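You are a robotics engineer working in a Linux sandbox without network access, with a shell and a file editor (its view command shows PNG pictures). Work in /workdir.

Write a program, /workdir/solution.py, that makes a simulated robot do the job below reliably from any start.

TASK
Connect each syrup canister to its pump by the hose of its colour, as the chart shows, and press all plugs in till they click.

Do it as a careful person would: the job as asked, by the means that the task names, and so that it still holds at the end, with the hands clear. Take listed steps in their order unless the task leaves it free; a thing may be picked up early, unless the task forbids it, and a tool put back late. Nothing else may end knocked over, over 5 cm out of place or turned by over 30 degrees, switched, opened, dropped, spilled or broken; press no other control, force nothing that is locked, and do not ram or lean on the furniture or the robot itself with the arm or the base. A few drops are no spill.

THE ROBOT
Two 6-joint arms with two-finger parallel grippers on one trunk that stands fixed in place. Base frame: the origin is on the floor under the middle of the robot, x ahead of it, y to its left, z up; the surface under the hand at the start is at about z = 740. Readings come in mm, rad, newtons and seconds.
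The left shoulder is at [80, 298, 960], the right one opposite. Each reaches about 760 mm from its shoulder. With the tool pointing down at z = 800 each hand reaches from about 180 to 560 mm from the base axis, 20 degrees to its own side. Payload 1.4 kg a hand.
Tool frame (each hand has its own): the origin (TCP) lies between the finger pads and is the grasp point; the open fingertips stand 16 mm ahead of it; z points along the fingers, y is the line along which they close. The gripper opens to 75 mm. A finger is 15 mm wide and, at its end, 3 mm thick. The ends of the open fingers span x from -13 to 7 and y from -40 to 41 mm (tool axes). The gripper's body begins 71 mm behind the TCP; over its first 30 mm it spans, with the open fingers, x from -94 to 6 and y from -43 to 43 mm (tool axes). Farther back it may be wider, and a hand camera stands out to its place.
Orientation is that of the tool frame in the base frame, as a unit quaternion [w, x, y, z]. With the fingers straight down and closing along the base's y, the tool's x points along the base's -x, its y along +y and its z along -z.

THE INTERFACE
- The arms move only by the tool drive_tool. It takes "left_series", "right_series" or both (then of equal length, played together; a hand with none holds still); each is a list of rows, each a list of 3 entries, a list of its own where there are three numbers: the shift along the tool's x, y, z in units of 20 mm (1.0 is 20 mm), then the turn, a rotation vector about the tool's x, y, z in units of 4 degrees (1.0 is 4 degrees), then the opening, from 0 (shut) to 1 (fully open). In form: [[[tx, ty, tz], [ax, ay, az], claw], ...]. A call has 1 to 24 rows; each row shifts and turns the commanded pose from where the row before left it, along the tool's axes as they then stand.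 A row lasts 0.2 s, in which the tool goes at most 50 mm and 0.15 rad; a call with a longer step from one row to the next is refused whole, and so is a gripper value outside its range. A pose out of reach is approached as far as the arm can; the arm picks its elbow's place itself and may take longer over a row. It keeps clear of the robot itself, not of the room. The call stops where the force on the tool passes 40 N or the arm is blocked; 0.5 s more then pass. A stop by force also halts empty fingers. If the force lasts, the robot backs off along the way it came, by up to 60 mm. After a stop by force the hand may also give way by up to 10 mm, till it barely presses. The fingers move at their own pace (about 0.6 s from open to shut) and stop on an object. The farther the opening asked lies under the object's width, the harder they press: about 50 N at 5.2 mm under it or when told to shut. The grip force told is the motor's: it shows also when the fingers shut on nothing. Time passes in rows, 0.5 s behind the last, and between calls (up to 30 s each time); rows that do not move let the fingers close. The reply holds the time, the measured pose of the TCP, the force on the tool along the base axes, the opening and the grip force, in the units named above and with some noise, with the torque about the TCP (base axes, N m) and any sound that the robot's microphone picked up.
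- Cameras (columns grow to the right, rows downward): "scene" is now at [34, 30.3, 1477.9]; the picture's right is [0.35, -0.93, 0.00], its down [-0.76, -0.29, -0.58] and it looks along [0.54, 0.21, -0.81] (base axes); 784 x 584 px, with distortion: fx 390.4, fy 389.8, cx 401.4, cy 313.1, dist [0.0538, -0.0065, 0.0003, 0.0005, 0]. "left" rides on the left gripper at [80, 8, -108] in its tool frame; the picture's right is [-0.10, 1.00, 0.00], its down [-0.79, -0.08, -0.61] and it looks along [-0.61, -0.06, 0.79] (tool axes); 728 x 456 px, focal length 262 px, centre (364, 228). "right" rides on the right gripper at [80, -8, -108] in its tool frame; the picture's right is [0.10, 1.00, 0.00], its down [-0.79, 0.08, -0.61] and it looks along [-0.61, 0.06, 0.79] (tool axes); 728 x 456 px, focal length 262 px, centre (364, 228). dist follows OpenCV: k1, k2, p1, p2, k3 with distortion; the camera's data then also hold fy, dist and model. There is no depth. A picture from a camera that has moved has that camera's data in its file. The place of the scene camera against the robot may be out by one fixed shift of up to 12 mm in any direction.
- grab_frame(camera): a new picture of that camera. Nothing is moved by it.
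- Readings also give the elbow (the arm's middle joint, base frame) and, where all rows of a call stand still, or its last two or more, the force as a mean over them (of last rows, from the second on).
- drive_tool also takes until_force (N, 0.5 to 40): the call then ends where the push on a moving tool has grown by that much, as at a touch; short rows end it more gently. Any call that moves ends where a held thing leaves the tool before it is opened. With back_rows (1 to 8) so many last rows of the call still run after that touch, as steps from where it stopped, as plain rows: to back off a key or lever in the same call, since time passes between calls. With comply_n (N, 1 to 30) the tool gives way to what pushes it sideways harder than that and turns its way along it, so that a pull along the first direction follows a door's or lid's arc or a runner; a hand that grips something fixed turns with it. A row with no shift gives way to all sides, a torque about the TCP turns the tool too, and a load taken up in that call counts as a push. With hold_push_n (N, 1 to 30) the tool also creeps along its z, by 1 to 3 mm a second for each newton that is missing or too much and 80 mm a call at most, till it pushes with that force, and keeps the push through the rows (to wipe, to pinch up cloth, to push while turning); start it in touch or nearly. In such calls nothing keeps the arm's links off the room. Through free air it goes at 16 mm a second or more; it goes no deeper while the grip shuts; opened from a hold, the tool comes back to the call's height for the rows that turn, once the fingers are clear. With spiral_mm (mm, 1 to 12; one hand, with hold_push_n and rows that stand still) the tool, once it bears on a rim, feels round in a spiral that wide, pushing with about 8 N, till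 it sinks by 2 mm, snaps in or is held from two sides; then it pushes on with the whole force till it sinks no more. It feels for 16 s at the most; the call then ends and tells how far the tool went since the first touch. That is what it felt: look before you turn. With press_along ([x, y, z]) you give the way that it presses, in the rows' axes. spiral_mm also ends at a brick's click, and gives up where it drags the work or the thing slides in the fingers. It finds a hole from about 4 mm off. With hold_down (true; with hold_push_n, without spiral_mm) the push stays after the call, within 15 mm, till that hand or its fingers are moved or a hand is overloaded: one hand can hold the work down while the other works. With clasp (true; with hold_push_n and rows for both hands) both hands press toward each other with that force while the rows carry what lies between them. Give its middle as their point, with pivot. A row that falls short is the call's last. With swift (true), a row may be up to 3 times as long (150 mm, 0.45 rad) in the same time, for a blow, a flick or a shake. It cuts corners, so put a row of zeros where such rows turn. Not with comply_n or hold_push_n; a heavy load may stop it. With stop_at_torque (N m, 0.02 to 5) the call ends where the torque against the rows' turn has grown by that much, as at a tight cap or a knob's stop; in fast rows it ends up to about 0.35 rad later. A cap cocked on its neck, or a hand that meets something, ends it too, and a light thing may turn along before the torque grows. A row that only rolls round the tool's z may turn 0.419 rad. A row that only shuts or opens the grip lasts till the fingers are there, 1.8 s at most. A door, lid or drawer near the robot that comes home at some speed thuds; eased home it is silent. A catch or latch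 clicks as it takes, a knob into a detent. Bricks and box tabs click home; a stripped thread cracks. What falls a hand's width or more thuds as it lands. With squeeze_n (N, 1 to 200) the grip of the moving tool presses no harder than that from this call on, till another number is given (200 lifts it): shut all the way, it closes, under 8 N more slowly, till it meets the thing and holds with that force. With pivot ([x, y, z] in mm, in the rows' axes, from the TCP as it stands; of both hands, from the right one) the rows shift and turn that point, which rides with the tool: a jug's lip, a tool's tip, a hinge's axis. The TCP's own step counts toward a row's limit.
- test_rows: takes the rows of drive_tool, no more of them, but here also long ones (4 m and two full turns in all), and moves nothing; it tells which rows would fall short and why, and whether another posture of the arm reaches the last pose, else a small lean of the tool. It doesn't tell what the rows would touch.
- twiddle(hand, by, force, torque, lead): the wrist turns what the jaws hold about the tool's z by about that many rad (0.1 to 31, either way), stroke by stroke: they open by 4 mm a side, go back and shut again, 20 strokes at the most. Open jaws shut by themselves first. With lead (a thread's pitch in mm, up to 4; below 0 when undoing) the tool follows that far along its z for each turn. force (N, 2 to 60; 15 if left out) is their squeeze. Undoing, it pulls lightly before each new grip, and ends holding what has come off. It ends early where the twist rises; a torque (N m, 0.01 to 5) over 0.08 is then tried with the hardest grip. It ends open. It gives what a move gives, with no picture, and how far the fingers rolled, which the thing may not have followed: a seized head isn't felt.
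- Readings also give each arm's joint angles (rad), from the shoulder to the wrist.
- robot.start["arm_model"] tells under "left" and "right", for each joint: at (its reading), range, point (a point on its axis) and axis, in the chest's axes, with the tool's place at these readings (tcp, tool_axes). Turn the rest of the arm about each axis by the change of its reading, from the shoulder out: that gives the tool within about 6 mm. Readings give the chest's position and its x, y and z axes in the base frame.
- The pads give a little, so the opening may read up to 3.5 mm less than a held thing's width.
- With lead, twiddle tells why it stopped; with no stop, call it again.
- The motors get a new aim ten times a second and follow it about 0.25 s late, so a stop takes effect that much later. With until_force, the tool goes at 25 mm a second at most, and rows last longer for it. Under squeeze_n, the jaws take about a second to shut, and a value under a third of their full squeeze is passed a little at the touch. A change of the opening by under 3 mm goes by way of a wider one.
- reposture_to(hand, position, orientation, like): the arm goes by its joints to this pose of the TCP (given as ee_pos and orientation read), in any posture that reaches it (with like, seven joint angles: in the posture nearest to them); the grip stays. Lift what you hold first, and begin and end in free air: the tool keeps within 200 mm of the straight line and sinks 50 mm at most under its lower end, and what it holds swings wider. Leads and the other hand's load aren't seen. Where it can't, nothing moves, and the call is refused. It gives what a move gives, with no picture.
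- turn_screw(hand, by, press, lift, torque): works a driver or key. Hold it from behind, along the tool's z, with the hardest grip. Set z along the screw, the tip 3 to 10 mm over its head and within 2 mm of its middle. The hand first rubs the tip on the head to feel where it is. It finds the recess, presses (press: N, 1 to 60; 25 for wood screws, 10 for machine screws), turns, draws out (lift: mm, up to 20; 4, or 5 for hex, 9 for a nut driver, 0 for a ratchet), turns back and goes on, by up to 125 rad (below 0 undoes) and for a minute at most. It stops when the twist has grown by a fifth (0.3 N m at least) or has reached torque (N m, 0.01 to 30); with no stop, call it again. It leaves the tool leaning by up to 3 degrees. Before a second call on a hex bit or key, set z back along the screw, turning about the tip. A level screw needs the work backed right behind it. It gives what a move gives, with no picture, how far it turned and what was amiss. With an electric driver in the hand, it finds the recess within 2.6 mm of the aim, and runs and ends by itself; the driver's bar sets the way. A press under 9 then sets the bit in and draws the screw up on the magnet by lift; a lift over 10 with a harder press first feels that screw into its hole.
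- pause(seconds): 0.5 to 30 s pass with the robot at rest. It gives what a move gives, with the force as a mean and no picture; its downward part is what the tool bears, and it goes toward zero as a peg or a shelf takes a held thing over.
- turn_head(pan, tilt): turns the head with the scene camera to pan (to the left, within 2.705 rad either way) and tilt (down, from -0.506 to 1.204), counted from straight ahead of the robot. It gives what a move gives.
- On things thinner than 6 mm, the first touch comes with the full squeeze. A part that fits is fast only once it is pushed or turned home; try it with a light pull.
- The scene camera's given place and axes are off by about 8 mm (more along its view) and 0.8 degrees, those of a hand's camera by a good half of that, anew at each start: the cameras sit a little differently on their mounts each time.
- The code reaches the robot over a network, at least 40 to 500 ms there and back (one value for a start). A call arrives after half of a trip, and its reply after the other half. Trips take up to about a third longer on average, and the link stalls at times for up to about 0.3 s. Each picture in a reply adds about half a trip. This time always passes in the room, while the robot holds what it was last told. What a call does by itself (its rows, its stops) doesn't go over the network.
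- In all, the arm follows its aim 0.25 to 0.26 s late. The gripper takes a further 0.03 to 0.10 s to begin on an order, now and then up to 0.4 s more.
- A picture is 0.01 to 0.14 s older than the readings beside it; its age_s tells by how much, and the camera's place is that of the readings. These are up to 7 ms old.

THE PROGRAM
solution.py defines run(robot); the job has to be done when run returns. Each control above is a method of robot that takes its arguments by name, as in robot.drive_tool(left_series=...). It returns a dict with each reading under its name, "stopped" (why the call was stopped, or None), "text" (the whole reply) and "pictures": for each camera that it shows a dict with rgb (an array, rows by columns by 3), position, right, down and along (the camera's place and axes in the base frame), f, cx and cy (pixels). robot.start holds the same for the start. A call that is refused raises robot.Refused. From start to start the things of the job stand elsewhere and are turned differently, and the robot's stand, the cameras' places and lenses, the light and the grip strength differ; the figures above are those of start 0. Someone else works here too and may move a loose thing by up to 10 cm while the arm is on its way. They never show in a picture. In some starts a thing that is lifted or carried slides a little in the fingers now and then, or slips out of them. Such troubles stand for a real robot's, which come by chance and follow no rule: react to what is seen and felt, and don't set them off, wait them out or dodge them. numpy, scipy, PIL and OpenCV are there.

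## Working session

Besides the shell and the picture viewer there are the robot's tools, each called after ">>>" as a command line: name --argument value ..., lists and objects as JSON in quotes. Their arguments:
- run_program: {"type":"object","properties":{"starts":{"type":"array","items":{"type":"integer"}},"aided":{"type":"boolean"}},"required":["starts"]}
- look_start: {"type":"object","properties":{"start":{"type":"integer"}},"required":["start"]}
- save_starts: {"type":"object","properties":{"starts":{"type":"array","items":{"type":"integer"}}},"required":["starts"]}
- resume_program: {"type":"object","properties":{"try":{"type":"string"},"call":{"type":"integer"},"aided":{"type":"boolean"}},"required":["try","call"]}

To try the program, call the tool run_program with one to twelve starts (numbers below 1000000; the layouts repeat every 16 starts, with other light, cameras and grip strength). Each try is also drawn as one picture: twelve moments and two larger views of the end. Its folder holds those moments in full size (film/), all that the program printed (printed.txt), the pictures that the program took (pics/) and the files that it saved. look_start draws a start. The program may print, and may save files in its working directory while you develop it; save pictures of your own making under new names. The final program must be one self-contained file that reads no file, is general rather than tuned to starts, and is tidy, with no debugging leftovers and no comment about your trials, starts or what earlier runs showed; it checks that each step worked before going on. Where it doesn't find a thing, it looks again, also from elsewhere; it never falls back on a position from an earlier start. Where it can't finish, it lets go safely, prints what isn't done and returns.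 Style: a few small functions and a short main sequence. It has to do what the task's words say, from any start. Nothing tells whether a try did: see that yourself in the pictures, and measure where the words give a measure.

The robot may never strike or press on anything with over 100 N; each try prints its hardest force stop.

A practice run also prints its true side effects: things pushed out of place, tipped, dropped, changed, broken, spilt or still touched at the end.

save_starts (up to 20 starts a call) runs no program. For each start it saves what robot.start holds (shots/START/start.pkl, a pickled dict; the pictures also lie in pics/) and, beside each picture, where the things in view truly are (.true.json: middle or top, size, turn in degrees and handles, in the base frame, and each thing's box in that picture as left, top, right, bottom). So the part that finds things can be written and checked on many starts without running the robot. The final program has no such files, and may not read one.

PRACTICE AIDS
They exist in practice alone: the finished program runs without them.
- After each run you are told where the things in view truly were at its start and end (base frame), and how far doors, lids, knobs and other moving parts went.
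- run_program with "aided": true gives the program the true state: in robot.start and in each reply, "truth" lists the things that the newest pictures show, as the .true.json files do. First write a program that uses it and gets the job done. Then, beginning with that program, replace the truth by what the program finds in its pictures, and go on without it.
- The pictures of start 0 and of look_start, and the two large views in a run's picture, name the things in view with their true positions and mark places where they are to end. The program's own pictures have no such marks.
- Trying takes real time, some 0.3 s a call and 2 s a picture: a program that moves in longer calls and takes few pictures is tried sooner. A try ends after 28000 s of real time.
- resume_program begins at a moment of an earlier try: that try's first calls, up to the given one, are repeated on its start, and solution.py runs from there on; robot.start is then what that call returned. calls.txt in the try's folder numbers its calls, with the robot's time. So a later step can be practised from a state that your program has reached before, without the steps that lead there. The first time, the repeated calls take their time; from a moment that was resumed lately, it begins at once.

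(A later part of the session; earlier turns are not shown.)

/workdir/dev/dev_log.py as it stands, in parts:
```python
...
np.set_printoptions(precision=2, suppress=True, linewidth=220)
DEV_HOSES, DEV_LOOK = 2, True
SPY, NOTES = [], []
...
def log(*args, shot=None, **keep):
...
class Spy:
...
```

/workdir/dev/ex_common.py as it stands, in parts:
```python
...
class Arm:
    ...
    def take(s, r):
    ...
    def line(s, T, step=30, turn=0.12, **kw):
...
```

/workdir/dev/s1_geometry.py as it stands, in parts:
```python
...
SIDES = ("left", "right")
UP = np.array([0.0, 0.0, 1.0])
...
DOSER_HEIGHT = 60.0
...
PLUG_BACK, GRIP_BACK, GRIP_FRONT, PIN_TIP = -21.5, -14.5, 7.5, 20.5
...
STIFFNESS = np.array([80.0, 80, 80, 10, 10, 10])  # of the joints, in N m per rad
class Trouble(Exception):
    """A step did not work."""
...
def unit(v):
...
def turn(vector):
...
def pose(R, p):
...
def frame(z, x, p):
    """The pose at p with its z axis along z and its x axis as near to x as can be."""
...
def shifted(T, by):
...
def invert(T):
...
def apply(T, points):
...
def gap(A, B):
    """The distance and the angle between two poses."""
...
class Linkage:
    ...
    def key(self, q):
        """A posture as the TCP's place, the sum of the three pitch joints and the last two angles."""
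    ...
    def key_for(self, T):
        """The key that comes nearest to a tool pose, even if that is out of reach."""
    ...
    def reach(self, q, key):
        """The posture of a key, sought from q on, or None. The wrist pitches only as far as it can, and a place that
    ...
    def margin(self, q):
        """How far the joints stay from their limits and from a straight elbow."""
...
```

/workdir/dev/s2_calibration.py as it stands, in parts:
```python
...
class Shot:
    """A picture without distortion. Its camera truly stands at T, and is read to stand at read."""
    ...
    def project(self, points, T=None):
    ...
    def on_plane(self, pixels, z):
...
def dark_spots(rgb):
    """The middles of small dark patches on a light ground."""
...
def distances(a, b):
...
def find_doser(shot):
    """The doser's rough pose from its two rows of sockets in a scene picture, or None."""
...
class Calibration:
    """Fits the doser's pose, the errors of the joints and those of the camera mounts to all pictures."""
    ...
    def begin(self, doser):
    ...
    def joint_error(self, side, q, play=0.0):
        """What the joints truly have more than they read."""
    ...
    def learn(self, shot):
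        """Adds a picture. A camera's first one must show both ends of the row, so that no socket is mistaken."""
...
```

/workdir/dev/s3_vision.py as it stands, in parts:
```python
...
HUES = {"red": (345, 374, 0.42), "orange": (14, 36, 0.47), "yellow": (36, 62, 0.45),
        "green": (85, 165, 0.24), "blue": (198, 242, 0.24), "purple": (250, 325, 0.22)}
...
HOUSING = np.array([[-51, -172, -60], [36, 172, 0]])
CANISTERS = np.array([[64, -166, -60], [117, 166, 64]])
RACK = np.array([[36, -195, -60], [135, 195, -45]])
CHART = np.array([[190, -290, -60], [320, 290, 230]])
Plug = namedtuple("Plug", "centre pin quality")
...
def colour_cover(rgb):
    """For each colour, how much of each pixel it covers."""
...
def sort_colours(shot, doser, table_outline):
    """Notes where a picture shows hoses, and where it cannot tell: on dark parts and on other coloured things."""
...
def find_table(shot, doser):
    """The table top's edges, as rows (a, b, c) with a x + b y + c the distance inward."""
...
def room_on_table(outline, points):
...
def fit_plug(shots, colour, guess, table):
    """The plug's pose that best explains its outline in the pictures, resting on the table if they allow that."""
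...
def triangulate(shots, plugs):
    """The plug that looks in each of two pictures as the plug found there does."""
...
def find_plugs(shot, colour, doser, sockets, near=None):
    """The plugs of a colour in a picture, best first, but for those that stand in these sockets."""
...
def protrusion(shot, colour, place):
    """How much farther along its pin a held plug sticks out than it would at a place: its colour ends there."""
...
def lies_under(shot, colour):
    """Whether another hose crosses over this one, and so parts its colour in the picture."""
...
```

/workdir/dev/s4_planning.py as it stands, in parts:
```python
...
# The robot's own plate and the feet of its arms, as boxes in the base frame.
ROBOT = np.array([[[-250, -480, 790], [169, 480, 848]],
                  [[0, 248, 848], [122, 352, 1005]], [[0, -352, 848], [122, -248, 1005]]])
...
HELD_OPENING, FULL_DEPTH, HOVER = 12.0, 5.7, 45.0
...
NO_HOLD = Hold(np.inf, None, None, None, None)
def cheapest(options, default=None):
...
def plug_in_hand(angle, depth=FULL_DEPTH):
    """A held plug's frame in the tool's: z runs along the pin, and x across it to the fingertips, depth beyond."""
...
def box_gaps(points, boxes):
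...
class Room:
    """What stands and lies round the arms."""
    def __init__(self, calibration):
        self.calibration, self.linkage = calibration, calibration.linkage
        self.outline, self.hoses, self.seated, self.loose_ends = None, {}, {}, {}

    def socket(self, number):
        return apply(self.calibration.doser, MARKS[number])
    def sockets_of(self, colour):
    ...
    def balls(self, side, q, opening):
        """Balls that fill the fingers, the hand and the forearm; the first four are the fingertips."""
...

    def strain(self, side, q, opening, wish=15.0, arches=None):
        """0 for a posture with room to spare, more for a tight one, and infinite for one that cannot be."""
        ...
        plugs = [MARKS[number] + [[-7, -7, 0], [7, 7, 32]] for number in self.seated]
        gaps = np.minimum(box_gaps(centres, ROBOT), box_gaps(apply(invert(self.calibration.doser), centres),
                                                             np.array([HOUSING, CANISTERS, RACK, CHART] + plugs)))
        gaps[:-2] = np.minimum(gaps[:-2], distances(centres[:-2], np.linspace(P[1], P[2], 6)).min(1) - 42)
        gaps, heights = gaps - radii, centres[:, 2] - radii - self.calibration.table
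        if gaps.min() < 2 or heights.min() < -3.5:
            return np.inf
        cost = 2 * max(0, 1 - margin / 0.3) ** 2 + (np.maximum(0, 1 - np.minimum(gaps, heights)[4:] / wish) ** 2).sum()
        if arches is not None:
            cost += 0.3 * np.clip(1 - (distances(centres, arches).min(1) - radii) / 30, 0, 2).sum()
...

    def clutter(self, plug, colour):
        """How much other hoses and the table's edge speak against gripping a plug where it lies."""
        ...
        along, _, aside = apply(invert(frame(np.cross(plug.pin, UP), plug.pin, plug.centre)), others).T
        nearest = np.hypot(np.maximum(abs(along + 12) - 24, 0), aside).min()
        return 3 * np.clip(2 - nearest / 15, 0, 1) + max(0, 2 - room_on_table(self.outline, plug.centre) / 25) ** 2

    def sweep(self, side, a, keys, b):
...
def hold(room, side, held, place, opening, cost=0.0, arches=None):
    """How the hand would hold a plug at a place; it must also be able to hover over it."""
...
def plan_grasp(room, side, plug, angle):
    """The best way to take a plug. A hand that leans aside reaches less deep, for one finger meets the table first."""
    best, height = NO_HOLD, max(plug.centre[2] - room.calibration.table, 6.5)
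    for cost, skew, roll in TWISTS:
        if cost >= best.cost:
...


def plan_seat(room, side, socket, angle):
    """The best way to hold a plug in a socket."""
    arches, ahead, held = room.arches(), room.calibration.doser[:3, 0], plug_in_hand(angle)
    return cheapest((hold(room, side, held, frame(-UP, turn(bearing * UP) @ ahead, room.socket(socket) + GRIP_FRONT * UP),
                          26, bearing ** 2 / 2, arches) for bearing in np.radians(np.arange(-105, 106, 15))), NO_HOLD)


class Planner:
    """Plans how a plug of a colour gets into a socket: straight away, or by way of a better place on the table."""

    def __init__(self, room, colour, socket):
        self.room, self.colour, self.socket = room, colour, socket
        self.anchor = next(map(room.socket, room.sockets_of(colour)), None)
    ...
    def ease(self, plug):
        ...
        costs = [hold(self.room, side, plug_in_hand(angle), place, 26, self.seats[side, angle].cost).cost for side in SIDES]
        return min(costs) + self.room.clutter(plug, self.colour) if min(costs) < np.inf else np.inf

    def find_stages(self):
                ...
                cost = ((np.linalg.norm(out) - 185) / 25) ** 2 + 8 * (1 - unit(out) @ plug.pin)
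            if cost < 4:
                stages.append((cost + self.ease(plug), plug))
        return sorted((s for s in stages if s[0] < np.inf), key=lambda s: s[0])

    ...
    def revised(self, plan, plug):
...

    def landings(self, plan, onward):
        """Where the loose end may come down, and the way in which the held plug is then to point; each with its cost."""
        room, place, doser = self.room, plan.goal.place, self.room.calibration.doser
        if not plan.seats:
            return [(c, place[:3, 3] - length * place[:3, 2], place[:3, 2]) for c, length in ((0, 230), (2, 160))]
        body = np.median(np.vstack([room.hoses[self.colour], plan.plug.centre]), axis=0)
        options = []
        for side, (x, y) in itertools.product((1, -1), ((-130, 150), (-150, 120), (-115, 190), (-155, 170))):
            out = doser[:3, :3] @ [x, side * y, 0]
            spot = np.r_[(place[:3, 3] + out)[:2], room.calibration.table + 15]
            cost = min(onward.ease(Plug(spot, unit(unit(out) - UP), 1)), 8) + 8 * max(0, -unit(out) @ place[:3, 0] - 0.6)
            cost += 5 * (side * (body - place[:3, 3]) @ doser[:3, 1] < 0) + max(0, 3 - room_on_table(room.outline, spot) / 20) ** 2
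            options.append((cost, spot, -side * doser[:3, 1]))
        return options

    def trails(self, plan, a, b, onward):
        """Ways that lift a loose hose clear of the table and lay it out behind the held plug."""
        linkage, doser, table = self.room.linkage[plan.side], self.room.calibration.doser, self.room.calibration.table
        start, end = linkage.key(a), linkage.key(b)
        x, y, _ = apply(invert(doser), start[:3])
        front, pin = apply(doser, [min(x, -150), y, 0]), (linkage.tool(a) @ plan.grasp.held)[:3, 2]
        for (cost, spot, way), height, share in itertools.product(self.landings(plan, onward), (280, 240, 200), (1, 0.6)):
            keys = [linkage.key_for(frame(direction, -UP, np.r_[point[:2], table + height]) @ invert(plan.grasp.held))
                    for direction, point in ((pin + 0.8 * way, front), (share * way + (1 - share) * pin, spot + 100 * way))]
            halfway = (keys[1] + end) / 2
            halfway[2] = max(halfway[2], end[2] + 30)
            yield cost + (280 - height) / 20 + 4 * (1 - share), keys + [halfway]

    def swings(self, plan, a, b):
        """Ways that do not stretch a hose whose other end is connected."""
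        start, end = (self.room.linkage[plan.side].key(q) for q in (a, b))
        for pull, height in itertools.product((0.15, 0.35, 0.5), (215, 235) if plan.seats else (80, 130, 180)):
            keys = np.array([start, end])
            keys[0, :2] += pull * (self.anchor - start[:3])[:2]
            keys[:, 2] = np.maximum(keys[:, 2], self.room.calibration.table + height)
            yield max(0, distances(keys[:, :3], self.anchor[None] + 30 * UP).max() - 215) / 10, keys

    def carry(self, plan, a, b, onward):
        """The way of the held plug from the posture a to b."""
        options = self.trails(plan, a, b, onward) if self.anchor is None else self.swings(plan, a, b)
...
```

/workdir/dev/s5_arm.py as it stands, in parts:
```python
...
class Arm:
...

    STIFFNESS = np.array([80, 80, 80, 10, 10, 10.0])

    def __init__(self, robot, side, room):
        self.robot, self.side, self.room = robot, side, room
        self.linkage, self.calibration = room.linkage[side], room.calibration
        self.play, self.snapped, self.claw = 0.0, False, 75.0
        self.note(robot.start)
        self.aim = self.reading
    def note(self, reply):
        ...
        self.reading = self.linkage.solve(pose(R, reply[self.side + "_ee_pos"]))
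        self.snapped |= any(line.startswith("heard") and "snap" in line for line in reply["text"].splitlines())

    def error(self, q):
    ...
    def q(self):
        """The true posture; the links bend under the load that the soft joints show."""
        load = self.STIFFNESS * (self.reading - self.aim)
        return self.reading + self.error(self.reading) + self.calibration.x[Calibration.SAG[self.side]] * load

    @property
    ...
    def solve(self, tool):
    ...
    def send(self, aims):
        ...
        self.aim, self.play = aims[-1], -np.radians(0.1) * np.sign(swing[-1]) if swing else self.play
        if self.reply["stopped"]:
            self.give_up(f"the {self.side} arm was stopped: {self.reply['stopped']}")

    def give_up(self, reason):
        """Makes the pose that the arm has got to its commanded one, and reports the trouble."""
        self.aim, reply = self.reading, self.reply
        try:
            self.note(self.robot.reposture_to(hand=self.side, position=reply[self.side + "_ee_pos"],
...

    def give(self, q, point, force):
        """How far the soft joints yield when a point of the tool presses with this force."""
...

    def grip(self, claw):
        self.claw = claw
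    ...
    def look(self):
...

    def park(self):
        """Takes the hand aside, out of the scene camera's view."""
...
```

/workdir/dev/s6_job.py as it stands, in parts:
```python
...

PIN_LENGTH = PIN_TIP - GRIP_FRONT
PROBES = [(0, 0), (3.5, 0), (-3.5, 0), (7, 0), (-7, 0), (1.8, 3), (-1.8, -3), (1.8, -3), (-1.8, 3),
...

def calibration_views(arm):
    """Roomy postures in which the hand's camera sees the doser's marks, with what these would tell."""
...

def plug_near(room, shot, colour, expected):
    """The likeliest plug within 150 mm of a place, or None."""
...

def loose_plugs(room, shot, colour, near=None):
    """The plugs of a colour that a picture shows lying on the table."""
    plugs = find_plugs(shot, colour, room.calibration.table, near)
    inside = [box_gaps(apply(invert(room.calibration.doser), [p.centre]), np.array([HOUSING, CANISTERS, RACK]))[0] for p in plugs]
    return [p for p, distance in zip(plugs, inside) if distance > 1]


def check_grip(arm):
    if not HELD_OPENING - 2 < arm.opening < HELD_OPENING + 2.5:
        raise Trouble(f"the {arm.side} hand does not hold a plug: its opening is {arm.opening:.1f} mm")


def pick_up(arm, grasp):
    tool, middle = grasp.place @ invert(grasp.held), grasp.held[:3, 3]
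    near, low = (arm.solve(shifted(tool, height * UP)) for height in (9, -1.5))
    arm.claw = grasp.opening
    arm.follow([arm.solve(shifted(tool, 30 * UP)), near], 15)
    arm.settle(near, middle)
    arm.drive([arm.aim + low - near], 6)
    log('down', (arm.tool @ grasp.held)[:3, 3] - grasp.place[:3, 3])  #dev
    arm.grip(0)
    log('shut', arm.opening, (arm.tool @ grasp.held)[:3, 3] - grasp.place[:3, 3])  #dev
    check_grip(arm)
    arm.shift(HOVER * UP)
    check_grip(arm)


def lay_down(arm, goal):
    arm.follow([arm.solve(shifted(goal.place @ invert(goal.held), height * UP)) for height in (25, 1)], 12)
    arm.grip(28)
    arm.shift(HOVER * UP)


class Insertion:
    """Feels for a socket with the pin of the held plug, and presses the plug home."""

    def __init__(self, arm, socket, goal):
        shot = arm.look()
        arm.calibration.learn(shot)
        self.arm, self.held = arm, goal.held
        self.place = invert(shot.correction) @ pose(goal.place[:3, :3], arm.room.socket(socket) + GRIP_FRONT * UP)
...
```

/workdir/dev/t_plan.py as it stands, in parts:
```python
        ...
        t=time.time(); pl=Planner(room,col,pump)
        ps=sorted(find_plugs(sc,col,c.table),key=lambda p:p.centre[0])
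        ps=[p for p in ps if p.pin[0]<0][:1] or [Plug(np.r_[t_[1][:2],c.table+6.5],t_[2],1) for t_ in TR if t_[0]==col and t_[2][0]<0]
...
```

View /tmp/m.png

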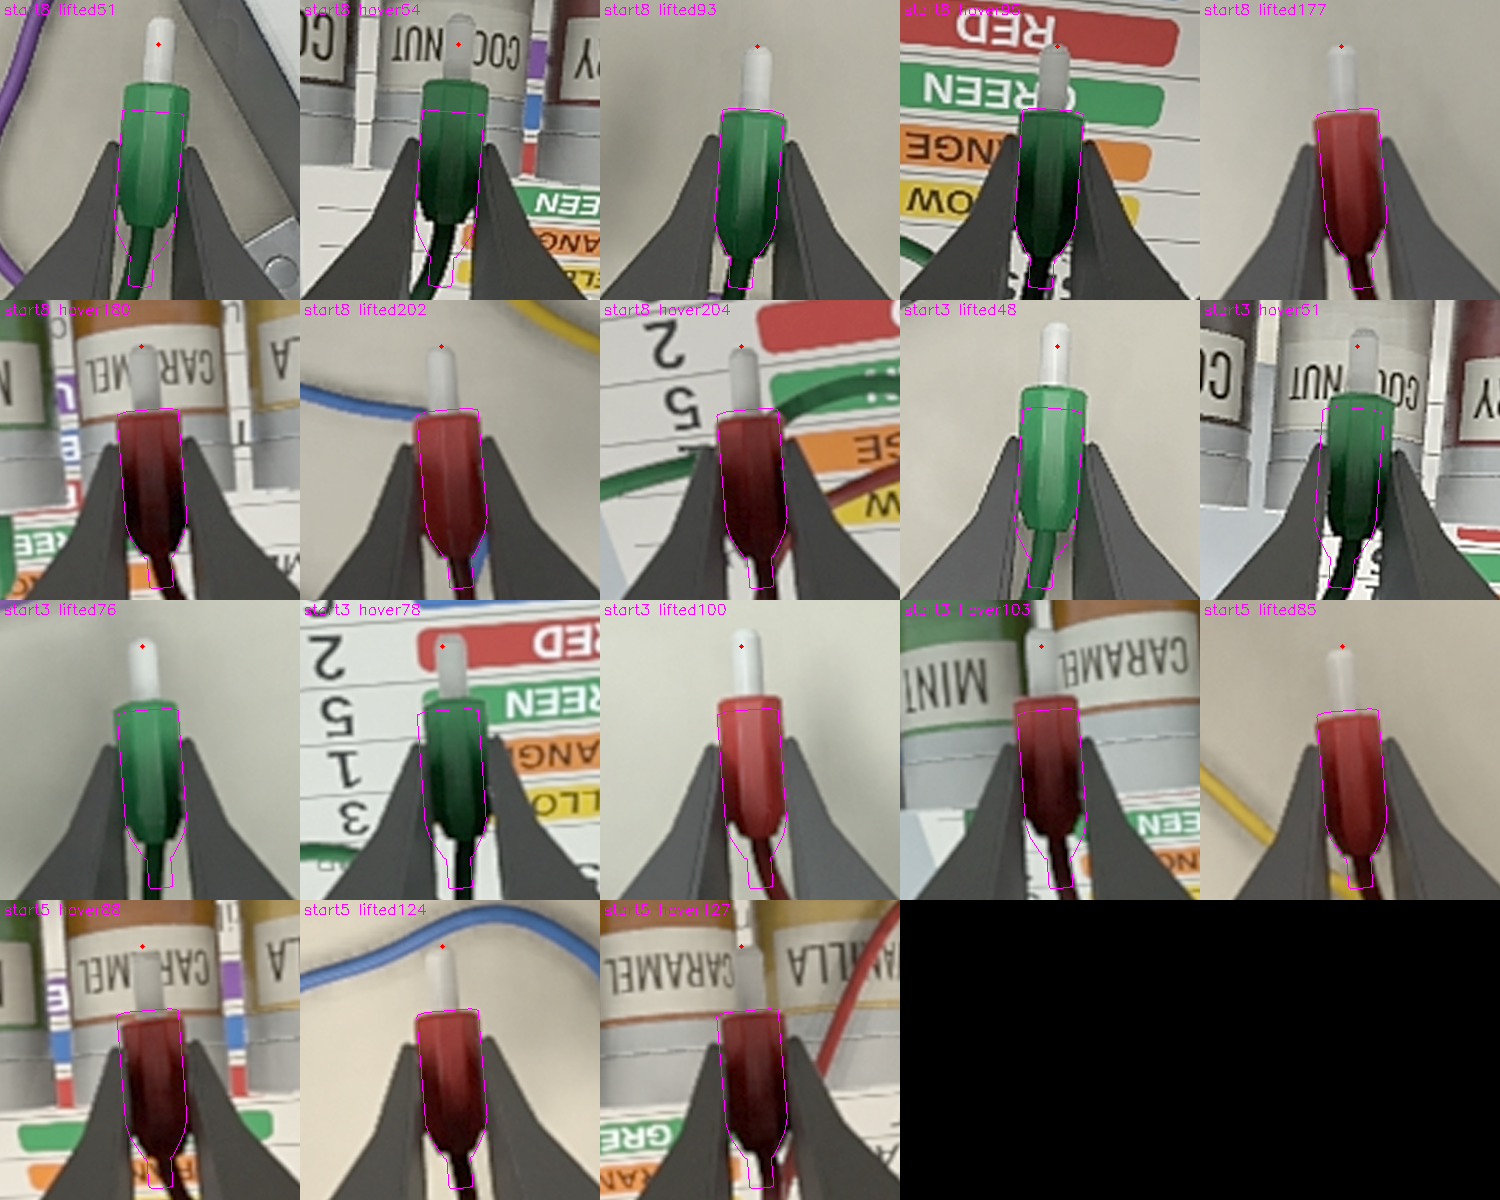

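```bash
cd /workdir/dev && python3 - <<'EOF'
def sub(f,a,b,n=1):
    t=open(f).read(); assert t.count(a)>=1,(f,a); open(f,'w').write(t.replace(a,b,n))
f='s4_planning.py'
sub(f,'[[[-250, -480, 790], [169, 480, 848]],','[[[-250, -445, 790], [169, 445, 848]],')
sub(f,'''        self.outline, self.hoses, self.seated, self.loose_ends = None, {}, {}, {}
''','''        self.outline, self.hoses, self.seated, self.loose_ends = None, {}, {}, {}
        self.shunned = {side: [] for side in SIDES}
''')
sub(f,'''    def strain(self, side, q, opening, wish=15.0, arches=None):''','''    def refuses(self, side, q, opening, give=0.0):
        """Whether the robot would not go to the aim that brings about a posture, for it goes by its readings."""
        aim = q - self.calibration.joint_error(side, q) + give
        centres, radii, _ = self.balls(side, aim, opening)
        return self.linkage[side].margin(aim) < 0 or (box_gaps(centres, ROBOT) - radii).min() < 4

    def strain(self, side, q, opening, wish=15.0, arches=None):''')
sub(f,'''        gaps = np.minimum(box_gaps(centres, ROBOT), box_gaps(apply(invert(self.calibration.doser), centres),
                                                             np.array([HOUSING, CANISTERS, RACK, CHART] + plugs)))
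''','''        own = box_gaps(centres, ROBOT)
        gaps = np.minimum(own, box_gaps(apply(invert(self.calibration.doser), centres),
                                        np.array([HOUSING, CANISTERS, RACK, CHART] + plugs)))
''')
sub(f,'''        if gaps.min() < 2 or heights.min() < -3.5:
            return np.inf
        cost = 2 * max(0, 1 - margin / 0.3) ** 2 + (np.maximum(0, 1 - np.minimum(gaps, heights)[4:] / wish) ** 2).sum()
''','''        if gaps[4:].min() < 2 or gaps.min() < -1 or heights.min() < -3.5:
            return np.inf
        if (margin < 0.12 or (own - radii).min() < 45) and self.refuses(side, q, opening):
            return np.inf
        cost = 2 * max(0, 1 - margin / 0.3) ** 2 + (np.maximum(0, 1 - np.minimum(gaps, heights)[4:] / wish) ** 2).sum()
        cost += 3 * sum(abs(q - other).max() < 0.2 for other in self.shunned[side])
''')
sub(f,'''        nearest = np.hypot(np.maximum(abs(along + 12) - 24, 0), aside).min()
        return 3 * np.clip(2 - nearest / 15, 0, 1) + max(0, 2 - room_on_table(self.outline, plug.centre) / 25) ** 2
''','''        nearest = np.hypot(np.maximum(abs(along + 8) - 16, 0), aside).min()
        return 8 * np.clip(1.5 - nearest / 16, 0, 1) + max(0, 2 - room_on_table(self.outline, plug.centre) / 25) ** 2
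''')
sub(f,'''    best, height = NO_HOLD, max(plug.centre[2] - room.calibration.table, 6.5)
''','''    on_top = box_gaps(apply(invert(room.calibration.doser), [plug.centre - 20 * UP]), HOUSING[None])[0] == 0
    best, height = NO_HOLD, max(plug.centre[2] - room.calibration.table - on_top * (DOSER_HEIGHT + 2.5), 4 if on_top else 6.5)
''')
t=open(f).read()
a,b=t.index('def plan_seat'),t.index('class Planner')
t=t[:a]+'''def plan_seat(room, side, socket, angle):
    """The best way to hold a plug in a socket, and to press it."""
    arches, ahead, held, linkage = room.arches(), room.calibration.doser[:3, 0], plug_in_hand(angle), room.linkage[side]
    seats = [hold(room, side, held, frame(-UP, turn(bearing * UP) @ ahead, room.socket(socket) + GRIP_FRONT * UP),
                  26, bearing ** 2 / 2, arches) for bearing in np.radians(np.arange(-105, 106, 15))]
    for seat in sorted((s for s in seats if s.cost < np.inf), key=lambda s: s.cost):
        if not any(room.refuses(side, seat.q, HELD_OPENING, linkage.give(seat.q, held, force)) for force in (10, 22)):
            return seat
    return NO_HOLD


'''+t[b:]
open(f,'w').write(t)
sub(f,'''        return min(costs) + self.room.clutter(plug, self.colour) if min(costs) < np.inf else np.inf
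''','''        return min(costs)
''')
sub(f,'''            if cost < 4:
                stages.append((cost + self.ease(plug), plug))
''','''            if cost < 4:
                stages.append((cost + self.ease(plug) + self.room.clutter(plug, self.colour) / 2, plug))
''')
t=open(f).read()
a,b=t.index('    def landings'),t.index('    def swings')
t=t[:a]+'''    def landings(self, plan, onward):
        """Where the loose end may come down, and the way in which the held plug is then to point; each with its cost.
        The hose's spring takes that end on, till it stands on its pin."""
        room, place, doser = self.room, plan.goal.place, self.room.calibration.doser
        if not plan.seats:
            return [(c, place[:3, 3] - length * place[:3, 2], place[:3, 2]) for c, length in ((0, 230), (2, 160))]
        body = np.median(np.vstack([room.hoses[self.colour], plan.plug.centre]), axis=0)
        options = []
        for side, (x, y) in itertools.product((1, -1), ((-115, 190), (-130, 170), (-145, 150), (-160, 130))):
            spot = np.r_[(place[:3, 3] + doser[:3, :3] @ [x, side * y, 0])[:2], room.calibration.table + 15]
            out = doser[:3, :3] @ unit([x + 35, side * (y + 50), 0])
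            end = np.r_[(place[:3, 3] + 255 * out)[:2], spot[2]]
            cost = min(onward.ease(Plug(end, unit(out - UP), 1)), 8) + max(0, 3 - room_on_table(room.outline, end) / 20) ** 2
            cost += 2 * (side * (body - place[:3, 3]) @ doser[:3, 1] < 0) + 8 * max(0, -unit(spot - place[:3, 3]) @ place[:3, 0] - 0.6)
            cost += max(0, 1 - box_gaps(apply(invert(doser), [end]), HOUSING[None])[0] / 90) * 6
            options.append((cost, spot, -side * doser[:3, 1]))
        return options

    def trails(self, plan, a, b, onward):
        """Ways that lift a loose hose clear of the table and lay it out behind the held plug."""
        linkage, doser, table = self.room.linkage[plan.side], self.room.calibration.doser, self.room.calibration.table
        start, end = linkage.key(a), linkage.key(b)
        x, y, _ = apply(invert(doser), start[:3])
        front, pin = apply(doser, [min(x, -150), y, 0]), (linkage.tool(a) @ plan.grasp.held)[:3, 2]
        for (cost, spot, way), height, share in itertools.product(self.landings(plan, onward), (280, 240, 200), (1, 0.6)):
            keys = [linkage.key_for(frame(direction, -UP, np.r_[point[:2], table + height]) @ invert(plan.grasp.held))
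                    for direction, point in ((pin + 0.8 * way, front), (share * way + (1 - share) * pin, spot + 100 * way))]
            over = linkage.reach(b, keys[1])
            if over is not None:
                short = np.linalg.norm(linkage.key(over)[:3] - keys[1][:3])
                astray = 1 - unit((linkage.tool(over) @ plan.grasp.held)[:3, 2] * [1, 1, 0]) @ way
                halfway = (keys[1] + end) / 2
                if plan.seats:
                    halfway[:2] = (halfway[:2] + (keys[1][:2] - end[:2]) * 0.2)
                halfway[2] = max(halfway[2] - 30, end[2] + 30)
                self.landing = spot  #dev
                yield cost + (280 - height) / 20 + 3 * astray + short / 15, keys + [halfway]

'''+t[b:]
t=t.replace("                self.landing = spot  #dev\n","")
t=t.replace("halfway[:2] = (halfway[:2] + (keys[1][:2] - end[:2]) * 0.2)","halfway[:2] += 0.2 * (keys[1] - end)[:2]")
open(f,'w').write(t)

f='s5_arm.py'
sub(f,'''    STIFFNESS = np.array([80, 80, 80, 10, 10, 10.0])

''','')
sub(f,'''        self.play, self.snapped, self.claw = 0.0, False, 75.0
''','''        self.play, self.heard, self.claw = 0.0, "", 75.0
''')
sub(f,'''        self.snapped |= any(line.startswith("heard") and "snap" in line for line in reply["text"].splitlines())
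''','''        self.heard += "".join(line for line in reply["text"].splitlines() if line.startswith("heard"))
''')
sub(f,'''        """The true posture; the links bend under the load that the soft joints show."""
        load = self.STIFFNESS * (self.reading - self.aim)
        return self.reading + self.error(self.reading) + self.calibration.x[Calibration.SAG[self.side]] * load
''','''        return self.reading + self.error(self.reading)
''')
sub(f,'''        if self.reply["stopped"]:
            self.give_up(f"the {self.side} arm was stopped: {self.reply['stopped']}")
''','''        amiss = [line for line in self.reply["text"].splitlines() if "out of reach" in line or "leant on" in line]
        if self.reply["stopped"] or amiss:
            self.give_up(f"the {self.side} arm was stopped: {self.reply['stopped'] or amiss[0]}")
''')
sub(f,'''        """Makes the pose that the arm has got to its commanded one, and reports the trouble."""
        self.aim, reply = self.reading, self.reply
''','''        """Makes the pose that the arm has got to its commanded one, shuns it from now on, and reports the trouble."""
        self.aim, reply = self.reading, self.reply
        self.room.shunned[self.side].append(self.q)
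''')
t=open(f).read()
a,b=t.index('    def give(self'),t.index('    def grip')
t=t[:a]+t[b:]
a=t.index('    def park')
t=t[:a]+'''    def back_off(self):
        """Lets go and takes the hand up a little."""
        try:
            self.grip(max(self.claw, 26))
            self.shift(50 * UP)
        except Trouble as trouble:
            print(trouble)

    def park(self):
        """Takes the hand aside, out of the scene camera's view."""
        out = 1 if self.side == "left" else -1
        q = self.solve(frame(-UP, [0, -out, 0], [110, 560 * out, 1010]))
        for _ in range(4):
            try:
                if abs(q - self.q).max() > 0.1:
                    self.travel(q, self.claw)
            except Trouble as trouble:
                print(trouble)
                self.back_off()
'''
open(f,'w').write(t)
EOF
python3 - <<'EOF'
f='/workdir/dev/s6_job.py'
t=open(f).read()
head=t[:t.index('PIN_LENGTH')]
keep=t[t.index('def calibration_views'):t.index('def plug_near')]
new='''def loose_plugs(room, shot, colour, near=None):
    return find_plugs(shot, colour, room.calibration.doser, room.sockets_of(colour), near)


def plug_near(room, shot, colour, expected):
    """The likeliest plug within 150 mm of a place, or None."""
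    options = [(np.linalg.norm(p.centre - expected) - 150 * p.quality, p) for p in loose_plugs(room, shot, colour, expected)
               if np.linalg.norm(p.centre - expected) < 150]
    return cheapest(options, (0, None))[1]


def fit_to_both(shots, colour, plugs, table):
    """The plug that fits two pictures best, given how it looks in each."""
    guesses = [p for p in plugs if p] + ([triangulate(shots, plugs)] if all(plugs) else [])
    fits = [fit_plug(shots, colour, guess, table) for guess in guesses if -10 < guess.centre[2] - table < 200]
    return max(fits, key=lambda p: p.quality, default=Plug(None, None, 0))


def examine(arm, planner, plan, scene):
    """Looks at the plug from aside and from above; gives the plan for it as it truly lies, with the hand over it."""
    room, colour, table, expected = arm.room, planner.colour, arm.calibration.table, plan.plug.centre
    arm.travel(side_view(arm, plan), plan.grasp.opening + 12)
    aside = look_for_hoses(arm)
    first = plug_near(room, aside, colour, expected)
    plug = fit_to_both([scene, aside], colour, [plan.plug, first], table)
    log('side view', first, plug, shot=aside, plug=plug)  #dev
    plug = plug if plug.quality > 0.6 else first
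    for hovered in range(4):
        if plug is None or plug.quality < 0.45:
            room.corrections[colour].append((expected, None))
            raise Trouble(f"no {colour} plug lies where one was expected")
        room.loose_ends[colour] = plug.centre
        plan = planner.revised(plan, plug)
        log('revised', plan)  #dev
        if plan is None:
            break
        miss, twist = gap(hover_tool(plan.grasp), arm.tool)
        if hovered and miss < 15 and twist < 0.3:
            return plan
        arm.travel(arm.solve(hover_tool(plan.grasp)), plan.grasp.opening + 12)
        above = look_for_hoses(arm)
        plug = fit_plug([aside, above], colour, plug, table)
        if plug.quality < 0.72:
            other = fit_to_both([aside, above], colour, [first, plug_near(room, above, colour, plan.plug.centre)], table)
            plug = max(plug, other, key=lambda p: p.quality)
        log('top view', plug, shot=above, plug=plug)  #dev
    room.corrections[colour].append((expected, plug))
    raise Trouble(f"the {arm.side} hand cannot take the {colour} plug as it lies")


def holds_plug(arm):
    return arm.claw == 0 and HELD_OPENING - 2 < arm.opening < HELD_OPENING + 2.5


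def check_grip(arm):
    if not holds_plug(arm):
        raise Trouble(f"the {arm.side} hand does not hold a plug: its opening is {arm.opening:.1f} mm")


def pick_up(arm, grasp):
    """Takes a plug; gives its frame in the tool's, as the fingers have come to lie."""
    tool, middle = grasp.place @ invert(grasp.held), grasp.held[:3, 3]
    near, low = (arm.solve(shifted(tool, height * UP)) for height in (9, -1.5))
    arm.claw = grasp.opening
    arm.follow([arm.solve(shifted(tool, 30 * UP)), near], 15)
    arm.settle(near, middle)
    for share in (1, 0.3, 0.3):
        if (arm.tool @ grasp.held)[2, 3] > grasp.place[2, 3] + 1.5:
            arm.drive([arm.aim + share * (low - near)], 6)
    log('down', (arm.tool @ grasp.held)[:3, 3] - grasp.place[:3, 3])  #dev
    if (arm.tool @ grasp.held)[2, 3] > grasp.place[2, 3] + 4.5:
        arm.give_up("something lies in the way of the fingers")
    arm.grip(0)
    log('shut', arm.opening, (arm.tool @ grasp.held)[:3, 3] - grasp.place[:3, 3])  #dev
    check_grip(arm)
    held = shifted(grasp.held, (apply(invert(arm.tool), grasp.place[:3, 3]) - middle) * [1, 0, 1])
    arm.shift(HOVER * UP)
    check_grip(arm)
    return held


def lay_down(arm, goal):
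    arm.follow([arm.solve(shifted(goal.place @ invert(goal.held), height * UP)) for height in (25, 1)], 12)
    arm.grip(28)
    arm.shift(HOVER * UP)


class Insertion:
    """Feels for a socket with the pin of the held plug, and presses the plug home. Places are counted from the
    socket's rim: ahead of the hand, aside, and down."""

    SPOTS = np.mgrid[-9:11:0.5, -7:7.1:0.5].reshape(2, -1).T
    FUNNEL = 1.8

    def __init__(self, arm, colour, socket, goal):
        shot = arm.look()
        arm.calibration.learn(shot)
        farther = protrusion(shot, colour, shot.correction @ arm.tool @ goal.held)
        self.arm, self.held, self.give = arm, goal.held @ pose(np.eye(3), farther * UP), np.zeros(6)
        self.place = invert(shot.correction) @ pose(goal.place[:3, :3], arm.room.socket(socket) + GRIP_FRONT * UP)
        log('hover', shot.marks, self.place[:3, 3] - goal.place[:3, 3], farther, shot=shot, held=self.held, tool=arm.tool)  #dev

    def posture(self, spot, depth):
        """The posture with the pin's tip at a place."""
        return self.arm.solve(self.place @ pose(np.eye(3), [*spot, depth - PIN_LENGTH]) @ invert(self.held))

    def where(self):
        """The place of the pin's tip; the links bend under the push."""
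        bend = self.arm.calibration.x[Calibration.SAG[self.arm.side]] * STIFFNESS * self.give
        tool = self.arm.linkage.tool(self.arm.q - bend)
        return apply(invert(self.place) @ tool @ self.held, PIN_LENGTH * UP)

    def press(self, spot, depths, force, lag=0.0):
        """Moves the pin through the depths, and leans on it at the last."""
        postures = [self.posture(spot, depth) for depth in depths]
        self.give = self.arm.linkage.give(postures[-1], self.held, force)
        aims = [q - self.arm.error(q) + lag for q in postures]
        self.arm.drive(aims[:-1] + [aims[-1] + self.give], 6 if len(depths) > 1 else 15)
        log('press', force, self.where(), self.arm.reply[self.arm.side + '_ft_force'], self.clicked)  #dev
        check_grip(self.arm)

    @property
    def clicked(self):
        return self.arm.heard.rfind("snap") > self.arm.heard.rfind("pop")

    def probe(self, spot):
        """Whether the pin goes in at a spot. It comes down slowly, so that the joints lag evenly."""
        arm, (*here, depth) = self.arm, self.where()
        self.give = np.zeros(6)
        arm.follow([self.posture(here, min(depth, -12)), self.posture(spot, -19)], 15)
        arm.follow([self.posture(spot, -7)], 5)
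        log('probe', spot, self.where())  #dev
        self.press(spot, (2, 9), 5, arm.aim - arm.reading)
        if 2.2 < self.where()[2] < 5.5 and not self.clicked:
            self.press(self.where()[:2], [12], 9)
        return self.clicked or self.where()[2] > 4.5

    def find(self):
        """Probes where the socket most likely is, given where the pin has met the rim so far."""
        chance = (1 + (((self.SPOTS - [1.0, 0]) / [2.5, 2]) ** 2).sum(1)) ** -2
        drift = np.zeros(2)
        for _ in range(16):
            spot = self.SPOTS[(np.exp(-(distances(self.SPOTS, self.SPOTS) / self.FUNNEL) ** 4) @ chance).argmax()]
            if self.probe(spot - drift):
                return
            met = self.where()[:2]
            drift = np.clip(drift + 0.6 * (met - spot), -3, 3)
            chance *= 1 - 0.75 * np.exp(-(np.linalg.norm(self.SPOTS - met, axis=1) / self.FUNNEL) ** 4)
        self.arm.give_up("the pin does not find the socket")

    def press_home(self):
        spot = self.where()[:2]
        for force in (9, 11, 13, 16, 19, 22):
            if not self.clicked:
                self.press(spot, [PIN_LENGTH + 3], force)
        self.give = np.zeros(6)
        self.arm.drive([self.arm.reading], 25)

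    def regrip(self):
        """Grips the plug that stands in the socket anew, a little higher."""
        self.arm.grip(22)
        self.arm.follow([self.posture(self.where()[:2] + [0.5, 0], 4)], 6)
        self.arm.grip(0)

    def carry_out(self):
        """Whether the plug has clicked; the hand is then clear of it."""
        self.arm.heard = ""
        self.find()
        self.press_home()
        if not self.clicked:
            self.regrip()
            self.press_home()
        self.arm.grip(26)
        return self.clicked

    def leave(self):
        self.arm.shift(-22 * self.place[:3, 0] + 8 * UP, 60 * UP)


class Job:
    def __init__(self, robot):
        self.robot, self.calibration = robot, Calibration(robot.start)
        self.room = Room(self.calibration)
        self.arms = {side: Arm(robot, side, self.room) for side in SIDES}
        self.wanted, self.failures = {}, dict.fromkeys(HUES, 0)

    def scene(self):
        """A scene picture with both hands out of the way."""
        for arm in self.arms.values():
            arm.park()
        shot = Shot("scene", self.robot.grab_frame(camera="scene")["pictures"]["scene"])
        self.calibration.place(shot)
        return shot

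    def get_bearings(self):
        """Finds the doser and the table, and calibrates both arms."""
        for arm in self.arms.values():
            arm.shift(max(0, 1010 - arm.tool[2, 3]) * UP, pace=40)
        shot = self.scene()
        self.calibration.begin(find_doser(shot))
        self.calibration.learn(shot)
        for arm in self.arms.values():
            calibrate(arm)
            arm.park()
        self.calibration.place(shot)
        self.room.outline = find_table(shot, self.calibration.doser)
        log('calibrated', self.calibration.x[:4], cal=self.calibration.x.copy(), outline=self.room.outline)  #dev

    def survey(self):
        """A scene picture, from which the places of the hoses are noted, and the sockets that have come empty."""
        shot, room = self.scene(), self.room
        spots = dark_spots(shot.rgb)
        sort_colours(shot, self.calibration.doser, room.outline)
        for colour, cover in shot.colours.items():
            room.hoses[colour] = shot.on_plane(np.argwhere(cover > 0.5)[:, ::-1], self.calibration.table + 3)
        for socket, colour in list(room.seated.items()):
            if not stands_in(shot, colour, room.socket(socket), spots):
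                print(f"a {colour} plug has come out of its socket")
                del room.seated[socket]
        self.calibration.covered = list(room.seated)
        log('survey', room.seated, shot=shot)  #dev
        return shot

    def open_sockets(self, colour):
        return [socket for socket in self.wanted[colour] if socket not in self.room.seated]

    def plans(self, planner, shot):
        """The plan for each loose plug of the planner's colour, with its cost."""
        for plug in loose_plugs(self.room, shot, planner.colour):
            corrections = self.room.corrections[planner.colour]
            plug = next((p for at, p in corrections[::-1] if np.linalg.norm(at - plug.centre) < 15), plug)
            plan = plug and planner.best(plug)
            log('candidate', planner.colour, plug, plan, plug and round(self.room.clutter(plug, planner.colour), 1))  #dev
            if plan:
                yield plan.cost + self.room.clutter(plug, planner.colour) + 30 * max(0, 0.8 - plug.quality), planner, plan

    def choose(self, shot):
        """The next plug to take. A hose that is half connected comes first, then those of the middle canisters."""
        def reluctance(colour):
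            begun = len(self.open_sockets(colour)) == 1
            return 4 * self.failures[colour] + (-30 if begun else abs(self.wanted[colour][1] - 8.5) + 5 * lies_under(shot, colour))

        best = np.inf, None, None
        for base, colour in sorted((reluctance(c), c) for c in self.wanted if self.open_sockets(c)):
            if base + 1 < best[0]:
                for cost, planner, plan in self.plans(Planner(self.room, colour, self.open_sockets(colour)[0]), shot):
                    best = cheapest([best, (base + cost, planner, plan)], best)
        if best[1] is None:
            for corrections in self.room.corrections.values():
                corrections.clear()
            raise Trouble("no loose plug is seen within reach")
        return best[1:]

    def bring(self, planner, plan, shot):
        """Takes a plug to its socket and presses it in, or moves it to a better place."""
        arm, room, colour = self.arms[plan.side], self.room, planner.colour
        room.loose_ends = {colour: plan.plug.centre}
        plan = examine(arm, planner, plan, shot)
        room.loose_ends, room.corrections[colour] = {}, []
        goal = plan.goal._replace(held=pick_up(arm, plan.grasp))
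        onward = Planner(room, colour, self.open_sockets(colour)[-1])
        arm.follow(planner.carry(plan, arm.q, arm.solve(hover_tool(goal)), onward), 28)
        check_grip(arm)
        if not plan.seats:
            return lay_down(arm, goal)
        insertion = Insertion(arm, colour, planner.socket, goal)
        if not insertion.carry_out():
            raise Trouble(f"the {colour} plug does not click")
        room.seated[planner.socket] = colour
        log('SEATED', colour, planner.socket)  #dev
        insertion.leave()

    def step(self, shot):
        planner, plan = self.choose(shot)
        self.robot.colour = planner.colour  #dev
        log('CHOSEN', planner.colour, planner.socket, plan)  #dev
        try:
            self.bring(planner, plan, shot)
        except Trouble:
            self.failures[planner.colour] += 1
            self.arms[plan.side].back_off()
            raise

    def connect_all(self):
        for _ in range(DEV_STEPS):
            shot = self.survey()
            if len(self.room.seated) == 12:
                return
            try:
                self.step(shot)
            except Trouble as trouble:
                print(trouble)


def run(robot):
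    robot = Spy(robot)  #dev
    job = Job(robot)
    job.get_bearings()
    job.wanted = dict(green=(4, 8), red=(1, 9), orange=(0, 7), blue=(5, 10), yellow=(2, 6), purple=(3, 11))
    job.connect_all()
'''
open(f,'w').write(head+keep+new)
EOF
cd /workdir/dev; sed -i 's/^        self.shunned = {side: \[\] for side in SIDES}/        self.shunned, self.corrections = {side: [] for side in SIDES}, {colour: [] for colour in HUES}/' s4_planning.py
cat >> s3_vision.py <<'EOF'


def stands_in(shot, colour, socket, spots):
    """Whether a plug may stand in a socket: it does not if the dark hole shows with none of its colour over it."""
    grip = shot.project(socket + np.outer(np.linspace(4, 20, 9), UP))
    cover = colour_cover(cv2.remap(shot.rgb, grip[None].astype(np.float32), None, cv2.INTER_LINEAR))[colour]
    return cover.mean() > 0.4 or np.linalg.norm(spots - shot.project(socket), axis=1).min() > 1.5
EOF
sed -i 's/^DEV_HOSES, DEV_LOOK = 2, True/DEV_STEPS = 20/' dev_log.py
sed -i 's/find_plugs(sc,col,c.table)/find_plugs(sc,col,c.doser,[])/g' t_plan.py
cat > t_und.py <<'EOF'
from t_plan import *
ims=[]
for st in range(16):
    c,sc,room=world(st); u=[col for col in HUES if lies_under(sc,col)]; print(st,u)
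    x,y=np.mgrid[700:150:-2,480:-480:-2]; P=np.stack([x,y+c.x[1],0*x+c.table],-1)
    im=cv2.remap(np.ascontiguousarray(sc.rgb[...,::-1]),sc.project(P).astype(np.float32),None,cv2.INTER_CUBIC); cv2.putText(im,f'{st} '+' '.join(u),(3,18),0,.6,(255,0,255),2); ims.append(im)
cv2.imwrite('/tmp/m.png',np.vstack([np.hstack(ims[i:i+4]) for i in range(0,16,4)]))
EOF
python3 t_und.py; time python3 t_plan.py
```

```text
0 ['purple']
1 ['yellow', 'purple']
2 ['red', 'green']
3 ['red', 'orange', 'purple']
4 ['blue']
5 ['green']
6 ['blue']
7 []
8 ['red']
9 []
10 []
11 ['purple']
12 ['orange', 'purple']
13 ['red']
14 []
15 []
0 [393.72 229.71 801.14]
   orange [373. -58.] direct left a65 cost 3.4 (g 1.3, s 0.1) goal (0,140) dir -30 0.7s []
   blue [263. 367.] direct left a55 cost 4.8 (g 4.8, s 0.0) goal (0,-140) dir 0 0.4s []
1 [395.25 222.16 800.83]
   yellow [338. 408.] direct left a55 cost 3.3 (g 3.2, s 0.0) goal (0,28) dir 15 0.5s []
2 [405.26 119.65 799.21]
   purple [ 386. -151.] direct right a55 cost 4.3 (g 4.2, s 0.0) goal (0,-28) dir 0 0.5s []
3 [394.03 278.28 800.87]
   blue [239. 419.] direct left a55 cost 3.1 (g 3.1, s 0.0) goal (0,-140) dir 0 0.7s []
4 [397.38 229.89 801.5 ]
   green [256. 136.] direct left a55 cost 5.1 (g 5.1, s 0.0) goal (0,-84) dir 1 0.6s []
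   yellow [347. 411.] NONE 2.2s [(array([414., 469.]), 'STAGE left a-90 cost 5.5 (g 0.0, s 0.0) goal (-135,240) dir 91'), (array([483., 526.]), 'direct left a55 cost 3.9 (g 3.8, s 0.0) goal (0,28) dir 16')]
5 [344.09  64.51 801.43]
6 [401.86 -79.51 801.97]
   green [ 280. -273.] direct right a60 cost 3.7 (g 3.2, s 0.0) goal (0,-84) dir 0 0.4s []
7 [468.41 225.92 800.65]
   red [421. 651.] direct left a65 cost 4.2 (g 2.2, s 0.0) goal (0,84) dir -1 0.3s []
   orange [ 397. -204.] STAGE right a90 cost 5.4 (g 0.0, s 0.0) goal (-160,-300) dir -136 1.2s []
8 [405.6   11.27 799.48]
   green [ 400. -188.] direct right a55 cost 4.2 (g 4.2, s 0.0) goal (0,-84) dir 1 0.6s []
   purple [ 290. -102.] STAGE right a-90 cost 5.7 (g 0.3, s 0.0) goal (-160,-300) dir -89 1.9s []
9 [341.3  180.29 799.86]
   blue [199. 296.] direct left a55 cost 5.4 (g 5.3, s 0.1) goal (0,-139) dir 30 0.6s []
10 [450.18 277.95 797.95]
   orange [ 406. -177.] direct left a60 cost 4.4 (g 3.9, s 0.0) goal (0,140) dir 0 0.4s []
   yellow [380. 452.] STAGE left a105 cost 7.9 (g 2.4, s 0.0) goal (-160,60) dir 90 1.5s []
11 [440.   226.51 800.29]
   orange [ 393. -193.] STAGE right a105 cost 5.4 (g 0.0, s 0.0) goal (-160,-90) dir -90 1.3s []
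   blue [302. 323.] STAGE left a90 cost 5.4 (g 0.0, s 0.0) goal (-159,-150) dir 135 1.4s []
12 [398.18 227.32 800.39]
   green [307.  94.] STAGE right a-90 cost 5.4 (g 0.0, s 0.0) goal (-110,-210) dir 113 2.0s []
   orange [348.  35.] STAGE right a75 cost 6.8 (g 1.3, s 0.0) goal (-160,-300) dir -157 1.6s []
13 [404.09  12.02 800.  ]
   yellow [369. 255.] direct left a55 cost 4.3 (g 4.3, s 0.0) goal (0,28) dir 1 1.0s []
14 [402.47  73.77 801.18]
15 [449.38 275.52 800.06]
   green [422.  80.] direct right a65 cost 5.7 (g 3.7, s 0.0) goal (0,-84) dir -1 1.8s []
   orange [ 331. -101.] direct left a55 cost 4.1 (g 4.1, s 0.0) goal (0,140) dir -1 0.4s []
real	1m37.423s
user	1m42.185s
sys	0m0.299s
```

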